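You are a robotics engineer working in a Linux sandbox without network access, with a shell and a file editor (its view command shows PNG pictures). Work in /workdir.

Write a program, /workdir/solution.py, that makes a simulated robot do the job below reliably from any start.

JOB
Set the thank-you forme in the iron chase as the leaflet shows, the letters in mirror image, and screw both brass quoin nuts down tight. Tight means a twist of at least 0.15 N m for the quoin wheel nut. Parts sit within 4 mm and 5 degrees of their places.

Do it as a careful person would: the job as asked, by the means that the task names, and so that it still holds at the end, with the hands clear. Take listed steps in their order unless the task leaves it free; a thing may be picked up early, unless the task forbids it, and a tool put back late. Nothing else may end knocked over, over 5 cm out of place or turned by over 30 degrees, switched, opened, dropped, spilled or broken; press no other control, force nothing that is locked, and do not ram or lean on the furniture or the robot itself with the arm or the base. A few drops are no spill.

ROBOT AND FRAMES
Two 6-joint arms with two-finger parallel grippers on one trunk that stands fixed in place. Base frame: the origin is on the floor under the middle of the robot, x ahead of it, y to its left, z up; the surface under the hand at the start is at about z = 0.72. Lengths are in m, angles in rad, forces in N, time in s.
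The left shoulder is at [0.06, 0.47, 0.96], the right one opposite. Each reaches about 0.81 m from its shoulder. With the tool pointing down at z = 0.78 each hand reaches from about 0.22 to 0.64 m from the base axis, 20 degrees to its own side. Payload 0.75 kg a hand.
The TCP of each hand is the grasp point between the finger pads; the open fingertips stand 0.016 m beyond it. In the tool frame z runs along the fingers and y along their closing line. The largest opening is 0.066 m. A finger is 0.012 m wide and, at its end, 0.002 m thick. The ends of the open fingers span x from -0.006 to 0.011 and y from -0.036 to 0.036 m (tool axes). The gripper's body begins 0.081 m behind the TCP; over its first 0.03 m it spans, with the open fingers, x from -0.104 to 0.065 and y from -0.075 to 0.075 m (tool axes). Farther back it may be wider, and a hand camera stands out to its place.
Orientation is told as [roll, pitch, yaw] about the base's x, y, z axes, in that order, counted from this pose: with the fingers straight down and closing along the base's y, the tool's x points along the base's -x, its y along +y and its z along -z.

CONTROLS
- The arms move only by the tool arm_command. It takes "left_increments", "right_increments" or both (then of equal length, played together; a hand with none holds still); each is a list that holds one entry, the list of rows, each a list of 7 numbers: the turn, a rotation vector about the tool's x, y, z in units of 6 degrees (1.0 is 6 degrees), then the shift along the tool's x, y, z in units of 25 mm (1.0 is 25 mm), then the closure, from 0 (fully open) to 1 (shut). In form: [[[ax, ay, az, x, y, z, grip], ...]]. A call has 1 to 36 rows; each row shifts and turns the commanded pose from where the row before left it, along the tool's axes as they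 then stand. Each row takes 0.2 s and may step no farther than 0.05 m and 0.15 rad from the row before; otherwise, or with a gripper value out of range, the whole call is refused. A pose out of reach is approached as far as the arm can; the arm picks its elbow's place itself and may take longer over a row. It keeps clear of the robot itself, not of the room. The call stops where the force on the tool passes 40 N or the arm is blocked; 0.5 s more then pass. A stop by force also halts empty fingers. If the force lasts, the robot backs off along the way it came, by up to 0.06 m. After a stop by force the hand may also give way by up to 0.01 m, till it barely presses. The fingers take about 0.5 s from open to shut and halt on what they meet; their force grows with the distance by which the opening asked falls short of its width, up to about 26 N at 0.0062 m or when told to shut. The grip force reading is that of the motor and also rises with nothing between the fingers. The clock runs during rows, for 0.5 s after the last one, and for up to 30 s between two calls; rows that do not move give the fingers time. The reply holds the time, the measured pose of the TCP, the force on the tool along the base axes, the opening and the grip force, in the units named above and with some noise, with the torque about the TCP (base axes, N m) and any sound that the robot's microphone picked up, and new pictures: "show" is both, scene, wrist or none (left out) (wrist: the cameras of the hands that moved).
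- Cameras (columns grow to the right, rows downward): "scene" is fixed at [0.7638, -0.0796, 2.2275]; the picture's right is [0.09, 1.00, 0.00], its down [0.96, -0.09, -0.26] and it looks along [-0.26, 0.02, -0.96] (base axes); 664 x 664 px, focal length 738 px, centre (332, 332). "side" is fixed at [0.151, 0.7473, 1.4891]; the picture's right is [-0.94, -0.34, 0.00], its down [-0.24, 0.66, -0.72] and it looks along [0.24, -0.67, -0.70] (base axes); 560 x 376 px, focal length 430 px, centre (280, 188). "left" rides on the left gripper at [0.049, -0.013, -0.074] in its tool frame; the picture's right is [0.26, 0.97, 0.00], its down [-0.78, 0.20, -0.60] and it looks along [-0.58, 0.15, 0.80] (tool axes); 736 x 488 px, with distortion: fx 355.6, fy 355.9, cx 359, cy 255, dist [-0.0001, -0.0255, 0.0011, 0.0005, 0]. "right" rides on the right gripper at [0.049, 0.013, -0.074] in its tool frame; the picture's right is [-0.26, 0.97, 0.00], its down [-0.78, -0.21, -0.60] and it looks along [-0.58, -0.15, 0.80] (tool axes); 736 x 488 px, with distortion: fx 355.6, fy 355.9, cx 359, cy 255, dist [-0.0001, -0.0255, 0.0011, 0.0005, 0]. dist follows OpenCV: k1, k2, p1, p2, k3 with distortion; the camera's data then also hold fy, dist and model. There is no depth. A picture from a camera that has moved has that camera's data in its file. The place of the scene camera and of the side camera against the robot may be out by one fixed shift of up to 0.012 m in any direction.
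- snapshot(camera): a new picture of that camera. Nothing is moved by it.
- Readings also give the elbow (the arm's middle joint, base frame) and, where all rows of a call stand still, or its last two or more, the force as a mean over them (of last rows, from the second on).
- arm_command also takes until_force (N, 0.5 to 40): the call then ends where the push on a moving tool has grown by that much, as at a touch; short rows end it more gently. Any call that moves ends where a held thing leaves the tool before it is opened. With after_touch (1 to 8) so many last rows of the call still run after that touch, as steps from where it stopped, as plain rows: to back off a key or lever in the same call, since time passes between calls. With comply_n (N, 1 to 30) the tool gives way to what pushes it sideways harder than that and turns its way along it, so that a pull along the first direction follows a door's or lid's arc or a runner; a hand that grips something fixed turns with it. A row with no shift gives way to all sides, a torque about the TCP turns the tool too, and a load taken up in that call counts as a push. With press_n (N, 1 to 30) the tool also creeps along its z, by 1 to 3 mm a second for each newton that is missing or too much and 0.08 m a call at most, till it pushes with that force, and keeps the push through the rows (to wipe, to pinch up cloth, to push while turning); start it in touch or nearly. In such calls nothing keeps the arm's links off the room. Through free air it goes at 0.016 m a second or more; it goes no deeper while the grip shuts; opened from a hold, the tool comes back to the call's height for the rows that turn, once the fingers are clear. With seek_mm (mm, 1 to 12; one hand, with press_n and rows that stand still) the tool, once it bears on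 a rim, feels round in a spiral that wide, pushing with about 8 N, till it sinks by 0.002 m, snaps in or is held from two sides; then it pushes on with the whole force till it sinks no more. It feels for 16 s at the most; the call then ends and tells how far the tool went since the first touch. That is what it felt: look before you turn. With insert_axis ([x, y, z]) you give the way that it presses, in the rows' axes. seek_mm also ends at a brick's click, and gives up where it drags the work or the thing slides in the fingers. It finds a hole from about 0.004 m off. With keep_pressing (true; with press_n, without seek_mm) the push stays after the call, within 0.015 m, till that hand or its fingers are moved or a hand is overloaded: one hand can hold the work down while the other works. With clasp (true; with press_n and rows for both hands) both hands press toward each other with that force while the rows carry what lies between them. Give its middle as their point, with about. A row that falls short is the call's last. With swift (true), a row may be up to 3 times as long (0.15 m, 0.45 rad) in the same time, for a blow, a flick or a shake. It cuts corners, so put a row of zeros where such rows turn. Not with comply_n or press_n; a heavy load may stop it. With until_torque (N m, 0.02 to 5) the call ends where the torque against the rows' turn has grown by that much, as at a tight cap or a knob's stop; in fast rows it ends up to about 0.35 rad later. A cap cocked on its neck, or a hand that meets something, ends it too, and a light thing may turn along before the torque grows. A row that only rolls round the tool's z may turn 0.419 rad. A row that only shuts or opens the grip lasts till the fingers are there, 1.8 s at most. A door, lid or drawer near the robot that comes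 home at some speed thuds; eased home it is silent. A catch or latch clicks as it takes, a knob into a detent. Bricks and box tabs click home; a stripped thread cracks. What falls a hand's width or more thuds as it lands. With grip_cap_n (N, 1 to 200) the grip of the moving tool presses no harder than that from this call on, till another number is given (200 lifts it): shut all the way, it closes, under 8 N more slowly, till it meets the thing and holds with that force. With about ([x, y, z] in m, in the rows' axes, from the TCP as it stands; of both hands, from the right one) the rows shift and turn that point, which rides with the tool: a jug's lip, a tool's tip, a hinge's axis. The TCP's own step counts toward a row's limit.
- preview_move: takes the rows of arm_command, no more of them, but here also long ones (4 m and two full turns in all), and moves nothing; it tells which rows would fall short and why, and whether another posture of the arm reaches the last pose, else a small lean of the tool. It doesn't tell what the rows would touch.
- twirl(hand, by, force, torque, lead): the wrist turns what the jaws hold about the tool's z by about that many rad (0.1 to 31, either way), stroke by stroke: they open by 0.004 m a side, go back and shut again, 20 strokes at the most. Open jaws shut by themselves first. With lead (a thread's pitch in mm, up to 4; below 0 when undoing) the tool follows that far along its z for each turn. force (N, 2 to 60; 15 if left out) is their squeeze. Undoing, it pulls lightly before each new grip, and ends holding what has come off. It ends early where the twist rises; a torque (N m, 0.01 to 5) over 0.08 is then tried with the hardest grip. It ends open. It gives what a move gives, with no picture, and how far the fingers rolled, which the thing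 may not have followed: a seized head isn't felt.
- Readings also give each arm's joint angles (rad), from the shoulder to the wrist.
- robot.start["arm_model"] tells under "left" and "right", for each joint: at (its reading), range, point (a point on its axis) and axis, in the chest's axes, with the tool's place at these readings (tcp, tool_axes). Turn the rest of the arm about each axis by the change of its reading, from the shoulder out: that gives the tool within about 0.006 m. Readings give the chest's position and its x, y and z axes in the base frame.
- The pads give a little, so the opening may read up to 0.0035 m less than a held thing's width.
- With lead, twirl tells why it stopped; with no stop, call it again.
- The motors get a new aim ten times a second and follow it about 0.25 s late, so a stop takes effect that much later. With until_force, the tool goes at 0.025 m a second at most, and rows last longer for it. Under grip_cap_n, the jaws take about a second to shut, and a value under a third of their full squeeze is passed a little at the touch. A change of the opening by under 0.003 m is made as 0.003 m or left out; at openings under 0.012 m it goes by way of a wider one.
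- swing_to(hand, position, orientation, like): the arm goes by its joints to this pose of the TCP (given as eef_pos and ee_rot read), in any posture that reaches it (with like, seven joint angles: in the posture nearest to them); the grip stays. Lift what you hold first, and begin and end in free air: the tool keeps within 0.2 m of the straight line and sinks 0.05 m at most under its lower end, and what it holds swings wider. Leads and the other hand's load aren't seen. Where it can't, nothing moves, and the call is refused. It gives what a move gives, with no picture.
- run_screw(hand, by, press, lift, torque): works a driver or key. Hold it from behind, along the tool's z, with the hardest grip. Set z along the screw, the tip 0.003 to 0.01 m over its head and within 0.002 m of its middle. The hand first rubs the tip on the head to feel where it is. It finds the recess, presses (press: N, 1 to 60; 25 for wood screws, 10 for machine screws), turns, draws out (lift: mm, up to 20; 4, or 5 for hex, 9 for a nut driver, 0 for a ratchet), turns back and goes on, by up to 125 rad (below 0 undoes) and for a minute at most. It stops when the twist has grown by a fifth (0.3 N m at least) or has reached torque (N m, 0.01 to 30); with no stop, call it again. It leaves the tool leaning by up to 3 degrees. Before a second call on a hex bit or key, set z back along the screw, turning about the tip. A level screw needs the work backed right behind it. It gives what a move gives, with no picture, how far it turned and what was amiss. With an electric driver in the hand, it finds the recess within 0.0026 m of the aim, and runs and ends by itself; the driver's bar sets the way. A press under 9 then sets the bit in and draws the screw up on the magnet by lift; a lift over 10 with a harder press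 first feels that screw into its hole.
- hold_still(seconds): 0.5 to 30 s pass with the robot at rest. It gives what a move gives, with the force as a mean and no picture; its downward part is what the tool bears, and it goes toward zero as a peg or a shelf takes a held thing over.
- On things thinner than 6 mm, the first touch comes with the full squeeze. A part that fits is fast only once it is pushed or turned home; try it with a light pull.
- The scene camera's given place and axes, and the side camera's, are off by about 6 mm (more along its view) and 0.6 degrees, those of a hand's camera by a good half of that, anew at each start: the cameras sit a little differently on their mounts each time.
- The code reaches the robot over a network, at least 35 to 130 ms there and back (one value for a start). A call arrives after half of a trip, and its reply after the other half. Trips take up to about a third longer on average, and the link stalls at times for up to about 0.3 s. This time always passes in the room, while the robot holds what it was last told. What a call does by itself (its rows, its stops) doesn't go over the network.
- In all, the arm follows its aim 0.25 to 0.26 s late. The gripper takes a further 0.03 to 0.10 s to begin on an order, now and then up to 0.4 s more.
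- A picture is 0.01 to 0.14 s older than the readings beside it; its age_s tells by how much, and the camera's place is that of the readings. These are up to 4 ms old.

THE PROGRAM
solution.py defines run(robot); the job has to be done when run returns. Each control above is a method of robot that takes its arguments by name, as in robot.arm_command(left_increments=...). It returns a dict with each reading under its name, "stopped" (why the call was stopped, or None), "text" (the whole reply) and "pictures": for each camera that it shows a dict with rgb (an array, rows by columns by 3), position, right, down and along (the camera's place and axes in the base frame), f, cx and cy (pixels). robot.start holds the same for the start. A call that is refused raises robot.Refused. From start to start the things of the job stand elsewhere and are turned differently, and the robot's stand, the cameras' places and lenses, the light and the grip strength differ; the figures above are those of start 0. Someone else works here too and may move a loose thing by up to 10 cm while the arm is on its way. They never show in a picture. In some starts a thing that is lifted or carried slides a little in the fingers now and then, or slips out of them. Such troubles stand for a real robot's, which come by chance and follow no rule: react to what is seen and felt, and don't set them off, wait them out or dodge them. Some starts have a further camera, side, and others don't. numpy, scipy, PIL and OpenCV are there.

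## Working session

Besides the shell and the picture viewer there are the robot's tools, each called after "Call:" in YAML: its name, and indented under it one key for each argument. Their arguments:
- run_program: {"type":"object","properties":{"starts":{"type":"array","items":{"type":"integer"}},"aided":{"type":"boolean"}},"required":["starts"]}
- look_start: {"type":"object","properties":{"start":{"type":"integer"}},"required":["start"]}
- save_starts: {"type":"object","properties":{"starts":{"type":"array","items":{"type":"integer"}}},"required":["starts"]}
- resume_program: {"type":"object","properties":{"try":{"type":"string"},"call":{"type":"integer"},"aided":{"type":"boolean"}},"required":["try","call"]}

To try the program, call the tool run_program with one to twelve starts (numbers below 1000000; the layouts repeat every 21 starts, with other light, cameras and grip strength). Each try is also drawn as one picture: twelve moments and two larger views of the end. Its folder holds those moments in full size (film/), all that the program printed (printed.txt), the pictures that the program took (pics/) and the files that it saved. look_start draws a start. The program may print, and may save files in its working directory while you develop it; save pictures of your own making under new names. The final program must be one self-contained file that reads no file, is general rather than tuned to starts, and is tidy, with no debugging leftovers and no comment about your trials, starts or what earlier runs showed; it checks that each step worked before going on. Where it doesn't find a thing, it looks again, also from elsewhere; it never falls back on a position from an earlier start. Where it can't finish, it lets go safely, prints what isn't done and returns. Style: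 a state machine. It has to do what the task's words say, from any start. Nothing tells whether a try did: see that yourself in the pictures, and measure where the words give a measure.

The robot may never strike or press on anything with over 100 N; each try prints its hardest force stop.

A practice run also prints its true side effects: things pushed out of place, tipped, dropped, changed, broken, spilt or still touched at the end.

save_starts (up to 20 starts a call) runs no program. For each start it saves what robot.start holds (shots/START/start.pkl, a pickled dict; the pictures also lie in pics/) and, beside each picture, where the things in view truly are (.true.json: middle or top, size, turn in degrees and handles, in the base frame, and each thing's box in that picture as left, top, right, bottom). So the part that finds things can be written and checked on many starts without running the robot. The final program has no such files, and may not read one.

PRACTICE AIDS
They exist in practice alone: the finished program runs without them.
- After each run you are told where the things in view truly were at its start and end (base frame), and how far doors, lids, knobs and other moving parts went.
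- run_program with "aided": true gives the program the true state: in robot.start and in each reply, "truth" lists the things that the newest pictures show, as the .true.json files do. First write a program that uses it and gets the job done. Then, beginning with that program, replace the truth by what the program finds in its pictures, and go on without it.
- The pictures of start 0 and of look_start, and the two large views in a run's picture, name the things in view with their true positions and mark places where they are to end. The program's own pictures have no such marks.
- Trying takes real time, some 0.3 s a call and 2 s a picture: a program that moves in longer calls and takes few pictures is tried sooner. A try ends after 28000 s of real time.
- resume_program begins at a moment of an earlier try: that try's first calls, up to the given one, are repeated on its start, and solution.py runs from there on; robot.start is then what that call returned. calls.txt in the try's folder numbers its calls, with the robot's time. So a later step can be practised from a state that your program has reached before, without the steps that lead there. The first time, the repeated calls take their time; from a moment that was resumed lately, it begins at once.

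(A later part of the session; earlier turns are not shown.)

```bash
cd /workdir; cat src/70_room.py src/75_forme.py src/80_plans.py
```

```text
# ------------------------------------------------- the room and ways through it

TABLE_TOP = Box(shift(500, 0, TABLE - 50), (2000, 2000, 50))
STAND = [Box(shift(-20, 0, TABLE), (400, 1400, 82))] + [Box(shift(x, y, TABLE), (150, 150, 300))
                                                       for x, y, _ in SHOULDERS.values()]
JOINT_MARGIN = 0.035


def clearance(points, boxes, most=40.0):
    """The least distance of each set of points (last but one axis) from the boxes, up to most."""
    least = np.full(points.shape[:-2], float(most))
    middles = (points.min(-2) + points.max(-2)) / 2
    radii = length(points.max(-2) - middles)
    for box in boxes:
        near = box.distance(middles.reshape(-1, 3)).reshape(radii.shape) - radii < least
        if near.any():
            least[near] = np.minimum(least[near], box.distance(points[near]).min(-1))
    return least


class Room:
    """What is known to stand on the table."""

    def __init__(self):
        self.chase = None
        self.leaflet = leaflet_box(shift(560, 0, TABLE), 1600)
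        self.loose = []
        self.placed = {}

    def walls(self):
        thick = (OUTSIDE[0] - INSIDE[0]) / 2
        x, y = (np.array(INSIDE) + thick) / 2
        return ([Box(self.chase @ shift(side * x, 0, 0), (thick, OUTSIDE[1], WALL)) for side in (1, -1)]
                + [Box(self.chase @ shift(0, side * y, 0), (OUTSIDE[0], thick, WALL)) for side in (1, -1)])

    def studs(self):
        return [Box(self.chase @ shift(*stud, 0), STUD) for stud in STUDS]

    def bed(self):
        return Box(raised(self.chase, TABLE - BED), (*PLATE, BED - TABLE))

    def boxes(self, *left_out):
        return [thing.box for thing in self.loose + list(self.placed.values()) if thing not in left_out]

    def obstacles(self, *left_out):
        return STAND + [self.leaflet] + ([] if self.chase is None else self.walls() + self.studs()) + self.boxes(*left_out)

    def forget(self, thing):
        self.loose = [other for other in self.loose if other is not thing]
        self.placed = {slot: other for slot, other in self.placed.items() if other is not thing}

    def spot(self, view):
        """Brings the loose things up to date with a view; gives its spotter and what it found."""
        spotter = Spotter(view, STAND + [self.leaflet, Box(self.bed().pose, (*PLATE, 20))])
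        found = [new for new in spotter.things() if not any(
            old.kind is not new.kind and old.score > new.score + 0.1 and old.overlaps(new) for old in self.loose)]
        self.loose = found + [old for old in self.loose if not any(old.overlaps(new) for new in found)]
        return spotter, found

    def route(self, arm, end):
        """The lowest clear way to a pose: up, across and down."""
        points = np.concatenate([finger_points(max(arm.opening, arm.asked_opening), (0, 15, 35)), BODY_POINTS])
        if arm.load:
            points = np.concatenate([points, Box(arm.in_hand, arm.load.kind.size).surface(12)])
        boxes = self.obstacles(arm.load) + [TABLE_TOP]
        start, best = arm.pose, None
        heights = tip_of(start)[2], tip_of(end)[2]
        detours = sorted(itertools.product(range(0, 260, 12), (0, -50, 50, -120)), key=lambda way: way[0] + abs(way[1]) / 3)
        for rise, bulge in detours:
            first, last = (raised(pose, max(0, min(heights) + rise - z)) for pose, z in zip((start, end), heights))
            across = sweep(arm.side, first, last, np.linspace(0, 1, 40), bulge)
            if arm.slack(across)[1:-1].min() < min(0.01, arm.slack(start)):
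                continue
            wanted = np.minimum(10, 3 + 0.25 * np.minimum(*(length(origin(across - pose)) for pose in (start, end))))
            spare = (clearance(moved(across, points), boxes, 12) - wanted).min()
            if best is None or spare > best[0] + 0.5:
                best = spare, first, last, bulge
            if spare >= 0:
                break
        if best is None:
            raise Setback("no way to the pose")
        _, first, last, bulge = best
        legs = [sweep(arm.side, first, last, eased(first, last, 22 if arm.load else 30), bulge)]
        if origin(first - start)[2] > 1:
            legs.insert(0, straight(start, first, eased(start, first, 20)))
        if origin(last - end)[2] > 1:
            legs.append(straight(last, end, eased(last, end, 20)))
        return np.concatenate(legs)

    def viewpoint(self, arm, sights, distance, facing=None, slant=0.0):
        """A pose from which the arm's camera has these points in clear view, from about that slant.

        Facing tells how far the hand is turned from pointing away from its shoulder; left out, it turns little.
        """
        target = sights.mean(0)
        away = np.arctan2(*(target - SHOULDERS[arm.side])[1::-1])
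        turns = span(2.4, 0.3) if facing is None else facing + span(0.25, 0.25)
        yaw, lean, roll, far = grid(away + turns, span(0.9, 0.1), span(0.6, 0.15), [1.0, 1.2, 1.5])
        poses = hand_pose(0, 0, 0, yaw, lean, roll)
        camera = poses @ arm.mount
        ray = camera[:, :3, :3] @ [0, -0.34, 0.94]
        poses[:, :3, 3] += target - ray * (distance * far)[:, None] - origin(camera)
        cost = (np.arccos(-ray[:, 2]) - slant) ** 2 + 0.3 * roll ** 2 + 0.5 * (far - 1)
        cost += 0.02 * wrap(yaw - heading(arm.pose)) ** 2 * (facing is None)
        poses, cost = (values[arm.slack(poses) > 0.08] for values in (poses, cost))
        cost += 1 - arm.blank.sees(moved(inverse(poses), sights)).mean(1)
        points = np.concatenate([finger_points(FULL_OPENING, (0, 35)), BODY_POINTS])
        for pose in poses[np.argsort(cost)[:300]]:
            placed = moved(pose, points)
            if placed[:, 2].min() > TABLE + 45 and clearance(placed[None], self.obstacles())[0] > 18:
                return pose
        return None
# --------------------------------------------------------------- the forme

@dataclass(eq=False)
class Slot:
    """A part's place in the chase's frame, with the forme pushed into the far left corner."""
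    kind: Kind
    pose: np.ndarray


def forme():
    """The slots in the leaflet's order."""
    far, left = np.array(INSIDE) / 2
    side_x, x = far - NARROW.size[0] / 2, far
    slots = [Slot(NARROW, shift(side_x, left - NARROW.size[1] / 2, 0))]
    rows = [[WIDE], [BLOCKS[name] for name in "KNAHT"], [REGLET], [BLOCKS[name] for name in ("heart", *"UOY", "heart")],
            [WIDE]]
    for row in rows:
        y = left - NARROW.size[1]
        for kind in row:
            upright = kind.name in BLOCKS
            deep, wide = kind.size[:2] if upright else kind.size[1::-1]
            slots.append(Slot(kind, level(x - deep / 2, y - wide / 2, 0, 0 if upright else np.pi / 2)))
            y -= wide
        x -= deep
    slots.append(Slot(NARROW, shift(side_x, y - NARROW.size[1] / 2, 0)))
    slots += [Slot(QUOIN, level(*stud, 0, yaw)) for stud, yaw in zip(STUDS, (np.pi / 2, 0))]
    return slots + [Slot(NUT, shift(*stud, WALL)) for stud in STUDS]
# ---------------------------------------------------------------- planning

HOVER = 40.0
RELEASE = 3.5
APPROACH = 12.0
LOW_FINGERS = (0, 3, 6, 9, 13, 17, 22)
GAPS = np.array([3, 5, 7, 9, 12, 16, 21, 27, 36, 48, 62, 80.0])
PUSH_ROOM = 16.5
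STAGING_COST = 5.0
NUT_STROKE = 1.0


@dataclass
class Grips:
    """Poses of the hand in a part's frame, with the width between the fingers and a cost for each."""
    poses: np.ndarray
    widths: np.ndarray
    costs: np.ndarray

    def __getitem__(self, keep):
        return Grips(self.poses[keep], self.widths[keep], self.costs[keep])

    def clearance(self, parts, extra, boxes):
        """How far the hand, so much wider open, stays from the boxes with each grip on a part at its pose."""
        hands, least = parts @ self.poses, np.zeros(len(self.poses))
        for width in np.unique(self.widths):
            these = self.widths == width
            least[these] = clearance(moved(hands[these], finger_points(width + extra, LOW_FINGERS)), boxes, 6)
        return np.minimum(least, clearance(moved(hands, BODY_POINTS), boxes + [TABLE_TOP], 14) - 8)


def grips_for(kind):
    long, wide, _ = kind.size
    if kind is NUT:
        offsets, heights, yaws = [0], [1.5], np.arange(12) * np.pi / 6
    elif kind is QUOIN:
        offsets, heights, yaws = [0], [6.5], [0, np.pi]
    elif kind.name in BLOCKS:
        offsets, heights, yaws = [0], [8, 12], np.arange(4) * np.pi / 2
    else:
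        offsets, heights, yaws = np.array([-1, -0.8, -0.4, 0, 0.4, 0.8, 1]) * (long / 2 - 8), [5, 7], [0, np.pi]
    offset, height, yaw, lean = grid(offsets, heights, yaws, span(0.66, 0.11))
    ahead = 4 * np.tan(lean)
    lowest = np.maximum(height, 1.5 + 5 * np.abs(np.sin(lean)))
    poses = hand_pose(offset + ahead * np.cos(yaw), ahead * np.sin(yaw), lowest, yaw, lean)
    costs = 10 * lean ** 2 + (offset / 38) ** 2 + 0.3 * (height - heights[0]) + 0.3 * (lean < 0)
    return Grips(poses, np.where(np.abs(np.sin(yaw)) > 0.9, long, wide), costs)


def reaches(arm, hands, margin=JOINT_MARGIN):
    return (arm.slack(hands) > margin) & (arm.slack(raised(hands, HOVER)) > margin)


def twins(thing):
    """The poses in which the thing looks as it does."""
    return [thing.pose, thing.pose @ turn(2, np.pi)] if thing.kind.period == np.pi else [thing.pose]


def set_downs(room, slot, thing):
    """Where a part may be let go on its way into a slot, with a cost for each pose.

    Type and furniture go down a little way off, to leave room for the fingers, and are pushed home afterwards.
    """
    goal = room.chase @ slot.pose
    if slot.kind is QUOIN:
        return raised(goal, 8.5)[None], np.zeros(1)
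    if slot.kind is NUT:
        return goal @ shift(0, 0, 4) @ turn(2, np.arange(18) * np.pi / 9), np.zeros(18)
    x, y, yaw = grid(GAPS, GAPS, span(0.06 if slot.kind.size[0] > 100 else 0, 0.03))
    poses = shift(-x, -y, 0) @ slot.pose @ turn(2, yaw)
    points = moved(poses, Box(np.eye(4), slot.kind.size).surface(4))
    low, high = points.min(1)[:, :2], moved(slot.pose, Box(np.eye(4), slot.kind.size).surface(50)).max(0)[:2]
    usable = (low + np.array(INSIDE) / 2 > PUSH_ROOM - 100 * np.abs(yaw)[:, None]).all(1)
    for stud in STUDS:
        passing = moved(shift(-x, -y, 0) @ slot.pose, Box(np.eye(4), slot.kind.size).surface(50)).min(1)[:, :2]
        usable &= ~((passing < np.add(stud, 5)) & (high > np.subtract(stud, 5))).all(1)
    spare = clearance(moved(room.chase, points), room.obstacles(thing), 5)
    usable &= spare > 1.8
    costs = 0.08 * (x + y) + 0.0007 * (x ** 2 + y ** 2) + 10 * np.abs(yaw) + 0.6 * np.maximum(0, 3.5 - spare) ** 2
    return (room.chase @ poses)[usable], costs[usable]


def placing_costs(room, arms, slot, thing, grips, margin=JOINT_MARGIN):
    """The set-downs, and what it costs each arm (first axis) to reach each (second) with each grip (third)."""
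    poses, costs = set_downs(room, slot, thing)
    hands = poses[:, None] @ grips.poses
    able = np.array([reaches(arm, hands, margin) for arm in arms])
    if slot.kind is NUT:
        able &= [reaches(arm, (poses @ turn(2, -NUT_STROKE))[:, None] @ grips.poses, margin) for arm in arms]
    total = np.full(able.shape, np.inf)
    for index in np.argsort(costs):
        worth = (able[:, index] & (costs[index] < total.min(1))).any(0)
        if worth.any():
            others = room.obstacles(thing)
            spare = grips[worth].clearance(poses[index], RELEASE, others)
            cost = np.where(spare > 0.2, costs[index] + 0.4 * np.maximum(0, 2.5 - spare) ** 2, np.inf)
            total[:, index, worth] = np.where(able[:, index, worth], cost, np.inf)
    return poses, total


def staging_spots(room, thing):
    """Free poses on the table between the arms, with a cost for each."""
    x, y, yaw = grid(np.arange(215, 440, 16), span(280, 20), np.arange(0, max(thing.kind.period, 0.1) - 0.01, np.pi / 8))
    poses = level(x, y, TABLE, yaw)
    spare = clearance(moved(poses, Box(np.eye(4), thing.kind.size).surface(12)), room.obstacles(thing) + [room.bed()], 35)
    return poses[spare > 12], ((35 - spare) / 15)[spare > 12] ** 2


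@dataclass
class Transfer:
    """One arm's pick of a thing, and the pose that it is taken to: a set-down, or a staging spot for another pick."""
    arm: Arm
    grip: np.ndarray
    width: float
    target: np.ndarray
    staged: bool


def plan_transfer(room, arms, slot, thing):
    grips, options = grips_for(thing.kind), []
    poses, placing = placing_costs(room, arms, slot, thing, grips)
    spots, spot_costs = staging_spots(room, thing)
    onward = 60 + length(origin(spots)[:, :2] - (280, 0)) / 20
    at_spots = [reaches(arm, spots[:, None] @ grips.poses) for arm in arms]
    for able, costs in zip(at_spots, placing.min(1, initial=np.inf) + grips.costs):
        onward = np.minimum(onward, np.where(able, costs, np.inf).min(1))
    for pose, (index, arm) in itertools.product(twins(thing), enumerate(arms)):
        spare = grips.clearance(pose, APPROACH, room.obstacles(thing))
        picking = np.where(reaches(arm, pose @ grips.poses) & (spare > 0.5), grips.costs + 0.1 * (6 - spare) ** 2, np.inf)
        turned = inverse(thing.pose) @ pose
        for targets, costs, staged in ((poses, placing[index] + picking, False), (spots, np.where(
                at_spots[index], (spot_costs + onward + STAGING_COST)[:, None] + picking, np.inf), True)):
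            for best in np.argsort(costs, axis=None)[:40]:
                target, grip = np.unravel_index(best, costs.shape)
                if not staged or grips[[grip]].clearance(targets[target], APPROACH, room.obstacles(thing))[0] > 2:
                    options.append((costs[target, grip], Transfer(arm, turned @ grips.poses[grip], grips.widths[grip],
                                                                  targets[target] @ turned, staged)))
                    break
    cost, transfer = min(options, key=lambda option: option[0], default=(np.inf, None))
    if cost == np.inf:
        raise Setback("no way to take it")
    return transfer


@dataclass
class Push:
    arm: Arm
    opening: float
    start: np.ndarray
    end: np.ndarray


def plan_push(room, arms, thing, goal, axis, beyond):
    """A stroke of the fingertips that drives a thing along an axis of the chase, towards its goal and so far beyond."""
    way = room.chase @ turn(2, axis * np.pi / 2)
    corners, home = (moved(inverse(way) @ pose, Box(np.eye(4), thing.kind.size).surface(50)) for pose in (thing.pose, goal))
    face, middle, top = corners[:, 0].min(), corners[:, 1].mean(), min(thing.kind.size[2], 20)
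    breadth, best = np.ptp(home[:, 1]), (np.inf, None)
    for opening in {0, max(0, min(breadth - 24, 24)), max(0, min(breadth - 24, 56))}:
        spin, lean, roll, low, run_up, aside = grid(np.arange(0, 4, 2 if opening else 1) * np.pi / 2, span(0.72, 0.12),
                                                    span(0.6, 0.1), [4, 7.5], [5, 2.5], span(20 * (opening > 30), 20))
        hands = turn(0, roll) @ turn(1, -lean) @ turn(2, spin) @ DOWN @ shift(*-TIP)
        points = moved(hands, finger_points(opening, np.arange(0, 26, 1.5)))
        rise = low - points[..., 2].min(1)
        ahead = np.where(points[..., 2] + rise[:, None] < top, points[..., 0], -99)
        front = ahead.max(1)
        touching = ahead > front[:, None] - 0.6
        sides = [pick(np.where(touching, points[..., 1], np.nan), axis=1) for pick in (np.nanmin, np.nanmax)]
        spread = np.minimum(sides[1] - sides[0], breadth)
        overhang = front - points[:, ahead.shape[1] // 2 * np.array([[0], [1]]) + np.arange(10), 0].max((1, 2))
        stop = np.minimum(home[:, 0].min(), face + 14 + 2 * spread)
        start, arrive = (way @ shift(x - front, middle + aside - (sides[0] + sides[1]) / 2, rise) @ hands
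                         for x in (face - run_up, stop))
        end = way @ shift(beyond * (stop == home[:, 0].min()), 0, 0) @ inverse(way) @ arrive
        costs = (5 * (lean ** 2 + roll ** 2) + 6 * (overhang / (top - low)) ** 2 - np.sqrt(spread) / 2 + 0.2 * low
                 - 0.5 * run_up + 0.05 * np.abs(aside) + np.where((opening > 0) & (spread < opening), np.inf, 0))
        fingers, others = finger_points(opening, LOW_FINGERS), room.obstacles(thing)
        for arm in arms:
            usable = reaches(arm, start) & (arm.slack(end) > JOINT_MARGIN) & (costs < best[0] + 2)
            if not usable.any():
                continue
            first, last = start[usable], arrive[usable]
            spare = np.minimum.reduce([clearance(moved(first, fingers), others, 5)] + [
                clearance(moved(hand, fingers), others, 3) + 2.5 for hand in ((first + last) / 2, last)] + [
                clearance(moved(hand, BODY_POINTS), others + [TABLE_TOP], 14) - 8 for hand in (first, last)])
            total = np.where(spare > 0.8, costs[usable] + 0.25 * np.maximum(0, 3.5 - spare) ** 2, np.inf)
            total += 1.5 * arm.parked + 0.1 * wrap(heading(first) - heading(arm.pose)) ** 2
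            if total.min() < best[0]:
                best = total.min(), Push(arm, opening, first[total.argmin()], end[usable][total.argmin()])
    return best[1]
```

```bash
cd /workdir; cat dev/hook.py dev/build.py dev/fake.py dev/t21.py dev/viz.py dev/common.py
```

```text
import pickle, time, traceback
np.set_printoptions(precision=1, suppress=True, linewidth=200)


class Recorder:
    """Development aid: keeps every reply so that a try can be replayed."""
    def __init__(self, robot):
        self.robot, self.start, self.Refused = robot, robot.start, robot.Refused
        self.file = open('calls.pkl', 'wb'); self.n = 0
        self.keep('start', {}, robot.start)
    def keep(self, name, args, reply):
        r = dict(reply) if isinstance(reply, dict) else reply
        if isinstance(r, dict) and r.get('pictures'):
            r['pictures'] = {k: dict(p, rgb=cv2.imencode('.png', p['rgb'])[1]) for k, p in r['pictures'].items()}
        pickle.dump((name, args, r), self.file); self.file.flush()
    def __getattr__(self, name):
        def call(**args):
            self.n += 1
            try: reply = getattr(self.robot, name)(**args)
            except self.Refused as e:
                self.keep(name, args, str(e)); raise
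            self.keep(name, args, reply)
            return reply
        return call
import glob,sys
def core(): return '\n\n'.join(open(f).read().strip('\n')+'\n' for f in sorted(glob.glob('/workdir/src/*.py')))
if __name__=='__main__':
    s=core()
    open('/workdir/dev/core.py','w').write(s)
    if len(sys.argv)>1:
        for f in sys.argv[1:]:
            if f!='final': s+='\n\n'+open('/workdir/dev/'+f).read()
        open('/workdir/solution.py','w').write(s)
from core import *
import core, pickle
def calls(run):
    out=[]
    with open(f'/workdir/runs/{run}/calls.pkl','rb') as f:
        while True:
            try: out.append(pickle.load(f))
            except (EOFError,pickle.UnpicklingError): return out
def unpack(r):
    if isinstance(r,dict) and r.get('pictures'):
        r=dict(r); r['pictures']={k:dict(p,rgb=cv2.imdecode(p['rgb'],1)) for k,p in r['pictures'].items()}
    return r
class Ideal:
    class Refused(Exception): pass
    def __init__(s,start):
        s.start=start; s.r=dict(start); s.T={k:Arm(s,k).reading for k in SHOULDERS}; s.t=0
    def snapshot(s,camera): return s.r
    def arm_command(s,**k):
        for side in SHOULDERS:
            for row in k.get(side+'_increments',[[]])[0]:
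                assert length(np.array(row[:3]))*ROW_TURN<.15 and length(np.array(row[3:6]))*25<50
                s.T[side]=s.T[side]@twist(np.r_[np.array(row[3:6])*25,np.array(row[:3])*ROW_TURN]); s.r[side+'_grip_width']=.066*(1-row[6]); s.t+=.2
            s.r[side+'_eef_pos']=origin(s.T[side])/1000; s.r[side+'_ee_rot']=Rotation.from_matrix((s.T[side]@DOWN)[:3,:3]).as_euler('xyz')
        s.r['stopped']=None; s.t+=.5
        return dict(s.r)
class Holder: pass
def dataset(run):
    cs=calls(run); tags=pickle.load(open(f'/workdir/runs/{run}/tags.pkl','rb')); r=Holder(); r.start=unpack(cs[0][2])
    A={s:Arm(r,s) for s in SHOULDERS}
    for s,a in A.items(): a.find_mount(r.start["pictures"][s])
    def views(test,side=None):
        out=[]
        for n,s,t in tags:
            if s!='scene' and test(t) and side in (None,s):
                d=unpack(cs[n][2]); A[s].read(d); v=A[s].view_of(d['pictures'][s]); v.tag=t; v.truth=d.get('truth'); v.n=n; out.append(v)
        return out
    scene=[View(unpack(cs[n][2])['pictures']['scene']) for n,s,t in tags if s=='scene'][0]
    return A,views,scene
def joint_log(run):
    cs=calls(run); r=Holder(); r.start=cs[0][2]; A={s:Arm(r,s) for s in SHOULDERS}; out=[]
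    for n,(name,k,rep) in enumerate(cs):
        if name=='swing_to' and not isinstance(rep,str):
            A[k['hand']].aim=frame(Rotation.from_euler('xyz',k['orientation']).as_matrix()@DOWN[:3,:3],np.array(k['position'])*1000); A[k['hand']].read(rep)
        if name!='arm_command' or isinstance(rep,str): continue
        for s,a in A.items():
            if s+'_increments' not in k: continue
            aims=[backward(s,a.aim)]
            for row in k[s+'_increments'][0]:
                a.aim=a.aim@twist(np.r_[np.array(row[3:6])*25,np.array(row[:3])*ROW_TURN]); aims.append(backward(s,a.aim))
            q0=a.joints; a.read(rep); out.append(dict(n=n,side=s,aims=np.array(aims),q0=q0,q=a.joints,t=rep['time_s'],force=a.force,raw=np.array(rep[s+'_joint angles'])[[0,1,3,4,5,6]]*([-1,1,1,-1,1,-1] if s=='left' else 1),show='show' in k))
            if rep['stopped']: a.aim=a.reading
    return out
import os
def calibrated(run):
    A,views,scene=dataset(run); f=f'/workdir/tmp/cal_{run}.pkl'
    if not os.path.exists(f):
        C=Calibration(find_chase(scene)[0])
        for s in A: ok=C.add(views(lambda t:t=='chase',s)); print(run,s,ok,round(C.found.share,2),np.round(C.values*1000)[2:])
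        pickle.dump((C.chase_at(C.values),{s:A[s].errors for s in A}),open(f,'wb'))
    T,E=pickle.load(open(f,'rb'))
    for s in A: A[s].errors=E[s]
    return A,views,scene,T
RUNS=['007_start%d'%k for k in (0,3,8,10,12,19)]+['008_start%d'%k for k in (0,10,19)]
def ortho(v,T,rx,ry,res):
    x,y=np.meshgrid(-span(rx,res),-span(ry,res),indexing='ij')
    P=moved(T,np.stack([x,y,0*x],-1).reshape(-1,3)).reshape(x.shape+(3,))
    return v.colours(P)*v.sample(v.free,v.project(P))[...,None]
def kind_of(name):
    if 'letter' in name: return BLOCKS[name.split()[2].upper()]
    return {'wood heart':BLOCKS['heart'],'wide furni':WIDE,'narrow fur':NARROW,'reglet str':REGLET,'quoin bar':QUOIN}.get(name[:10],NUT)
def true_things(truth):
    out=[]
    for t in truth:
        k=kind_of(t['name']); sz=t['size']; out.append(Thing(k,level(*np.array(t['centre'][:2])*1000,t['foot_top_z'][0]*1000,np.radians(t['yaw']+(90 if sz[1]>sz[0] else 0)))))
    return out
def room_of(scene,T):
    room=Room(); room.chase=T; r,_=find_chase(scene); room.leaflet=leaflet_box(shift(*origin(T-r))@find_leaflet(scene)[0]); return room
def draw(v,things,s=1):
    import viz
    im=viz.pic(v,s)
    for t in things:
        viz.dots(im,v.project(moved(t.pose,visible_outline(v,t.kind.shape,t.pose).points)),(0,255,0),s,.8)
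        cv2.putText(im,f'{t.kind.name[:3]}{t.score:.2f}',tuple((v.project(origin(t.pose))*s+[8,-12]).astype(int).tolist()),0,.45,(255,255,0))
    return im
from fake import *
from common import load
import json,time,sys,glob
np.set_printoptions(precision=1,suppress=True,linewidth=200)
def setup(i):
    r=Holder(); r.start=load(i); arms=[Arm(r,s) for s in SHOULDERS]; v=View(r.start['pictures']['scene']); room=Room(); room.chase=find_chase(v)[0]; room.leaflet=leaflet_box(find_leaflet(v)[0])
    T=json.load(open(glob.glob(f'/workdir/shots/{i}/pics/*scene.true.json')[0])); T=T if isinstance(T,list) else [x for x in T.values() if isinstance(x,list)][0]
    room.loose=true_things(T); return room,arms
def tilt(P): return round(np.degrees(np.arccos(-P[2,2])))
def dry(i):
    room,arms=setup(i); t0=time.time(); out=[f'{i} {origin(room.chase)[:2]}']
    for slot in forme():
        c=[t for t in room.loose if t.kind is slot.kind]
        thing=c[0] if c else Thing(slot.kind,level(450,330 if slot.kind.size[0]<100 else -640,720,.3)); s=slot.kind.name[:3]+':'
        try:
          for k in range(4):
            p=plan_transfer(room,arms,slot,thing); s+=f'{p.arm.side[0]}{tilt(p.grip)}'+(f'o{abs(tip_of(p.grip)[0]):.0f}' if abs(tip_of(p.grip)[0])>9 else ''); thing.pose=p.target
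            for a in arms: a.parked=a is not p.arm
            if not p.staged: break
            s+='>'
        except Setback: s+='FAIL'
        goal=room.chase@slot.pose; room.forget(thing); room.placed[slot]=thing
        if slot.kind not in (QUOIN,NUT) and 'FAIL' not in s:
            d=origin(inverse(room.chase)@goal-inverse(room.chase)@thing.pose); s+=f'({d[0]:.0f},{d[1]:.0f})'
            for ax in np.argsort(-d[:2]):
                q=plan_push(room,arms,thing,goal,ax,3); s+='NONE' if q is None else f'{q.arm.side[0]}{tilt(q.start)}'; thing.pose=room.chase@shift(*(d*np.eye(3)[ax]))@inverse(room.chase)@thing.pose
        thing.pose=goal; out.append(s)
    return ' '.join(out)+f' {time.time()-t0:.0f}s'
if __name__=='__main__':
    from multiprocessing import Pool
    for s in Pool(2).imap(dry,map(int,sys.argv[1:])): print(s,flush=True)
import numpy as np, cv2
def save(name,rgb): cv2.imwrite('/workdir/tmp/'+name+'.png',np.ascontiguousarray(np.clip(rgb,0,255).astype(np.uint8)[...,::-1]))
def dots(im,uv,c=(255,0,0),s=1,r=1):
    for u in np.reshape(uv,(-1,2)):
        if abs(u).max()<5000: cv2.circle(im,(int(((u[0]+.5)*s-.5)*16),int(((u[1]+.5)*s-.5)*16)),int(r*16),c,-1,cv2.LINE_AA,4)
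    return im
def pic(v,s=1,gain=1.3):
    im=np.clip(v.rgb*gain,0,255).astype(np.uint8)
    c,_=cv2.findContours(v.free,cv2.RETR_LIST,cv2.CHAIN_APPROX_SIMPLE); cv2.drawContours(im,c,-1,(0,0,255),1)
    return cv2.resize(im,None,fx=s,fy=s,interpolation=cv2.INTER_CUBIC) if s!=1 else im
def sheet(ims,n):
    h=max(i.shape[0] for i in ims); w=max(i.shape[1] for i in ims)
    ims=[np.pad(i,((0,h-i.shape[0]),(0,w-i.shape[1]),(0,0))) for i in ims]
    ims=list(ims)+[ims[0]*0]*(-len(ims)%n)
    return np.vstack([np.hstack(ims[i:i+n]) for i in range(0,len(ims),n)])
def plot(series,w=480,h=320,xr=None,yr=None,title='',line=False):
    im=np.full((h,w,3),255,np.uint8); X=np.concatenate([np.ravel(s[0]) for s in series]); Y=np.concatenate([np.ravel(s[1]) for s in series])
    xr=xr or (X.min(),X.max()); yr=yr or (Y.min(),Y.max())
    f=lambda x,y:(int(30+(x-xr[0])/(xr[1]-xr[0]+1e-9)*(w-40)),int(h-20-(y-yr[0])/(yr[1]-yr[0]+1e-9)*(h-35)))
    for ax,r in enumerate((xr,yr)):
        st=10**np.floor(np.log10((r[1]-r[0])/2+1e-9)); st*=2 if (r[1]-r[0])/st>12 else 1
        for t in np.arange(np.ceil(r[0]/st),r[1]/st+1e-6)*st:
            a,b=(f(t,yr[0]),f(t,yr[1])) if ax==0 else (f(xr[0],t),f(xr[1],t)); cv2.line(im,a,b,(150,)*3 if abs(t)<1e-9 else (228,)*3)
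            cv2.putText(im,f'{t:g}',(a[0]-8,h-5) if ax==0 else (0,a[1]+3),0,.35,(0,0,0))
    cols=[(220,0,0),(0,150,0),(0,0,230),(200,140,0),(160,0,180),(0,170,190),(0,0,0),(130,130,130)]
    for k,(x,y) in enumerate(series):
        P=[f(a,b) for a,b in zip(np.ravel(x),np.ravel(y))]
        for p in P: cv2.circle(im,p,2,cols[k%8],-1)
        if line and P: cv2.polylines(im,[np.array(P,np.int32)],False,cols[k%8])
    cv2.putText(im,title,(35,12),0,.45,(0,0,0)); return im
import pickle, json, numpy as np, cv2, glob, os
def load(i): return pickle.load(open(f'/workdir/shots/{i}/start.pkl','rb'))
def proj(p, P):
    P=np.asarray(P,float); d=P-np.asarray(p['position'])
    x=d@np.asarray(p['right']); y=d@np.asarray(p['down']); z=d@np.asarray(p['along'])
    z=np.where(z>1e-4,z,1e-4)
    x=x/z; y=y/z
    if 'dist' in p:
        k1,k2,p1,p2,k3=p['dist']; r2=np.minimum(x*x+y*y,2.2)
        s=1+k1*r2+k2*r2*r2+k3*r2**3
        x,y=x*s+2*p1*x*y+p2*(r2+2*x*x), y*s+p1*(r2+2*y*y)+2*p2*x*y
    return np.stack([p['f']*x+p['cx'], p.get('fy',p['f'])*y+p['cy']],-1)
def ortho(p,x0,x1,y0,y1,z,res):
    xs=np.arange(x1,x0,-res); ys=np.arange(y1,y0,-res)
    X,Y=np.meshgrid(xs,ys,indexing='ij')
    uv=proj(p,np.stack([X,Y,np.full_like(X,z)],-1)).astype(np.float32)
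    return cv2.remap(p['rgb'],uv[...,0],uv[...,1],cv2.INTER_CUBIC)
def save(name,rgb): cv2.imwrite(name,np.ascontiguousarray(rgb[...,::-1]))
def loadpic(path):
    p=json.load(open(path.replace('.png','.json'))); p['rgb']=cv2.imread(path)[...,::-1].copy()
    for k in ('position','right','down','along'): p[k]=np.array(p[k])
    return p
def undist(p,uv):
    K=np.array([[p['f'],0,p['cx']],[0,p.get('fy',p['f']),p['cy']],[0,0,1.]])
    d=np.array(p.get('dist',[0,0,0,0,0.]),float)
    return cv2.undistortPointsIter(np.array(uv,float).reshape(-1,1,2),K,d,None,None,(3,50,1e-9)).reshape(-1,2)
def crop(p,x0,y0,x1,y1,s):
    return cv2.resize(p['rgb'][y0:y1,x0:x1],None,fx=s,fy=s,interpolation=cv2.INTER_CUBIC)
```

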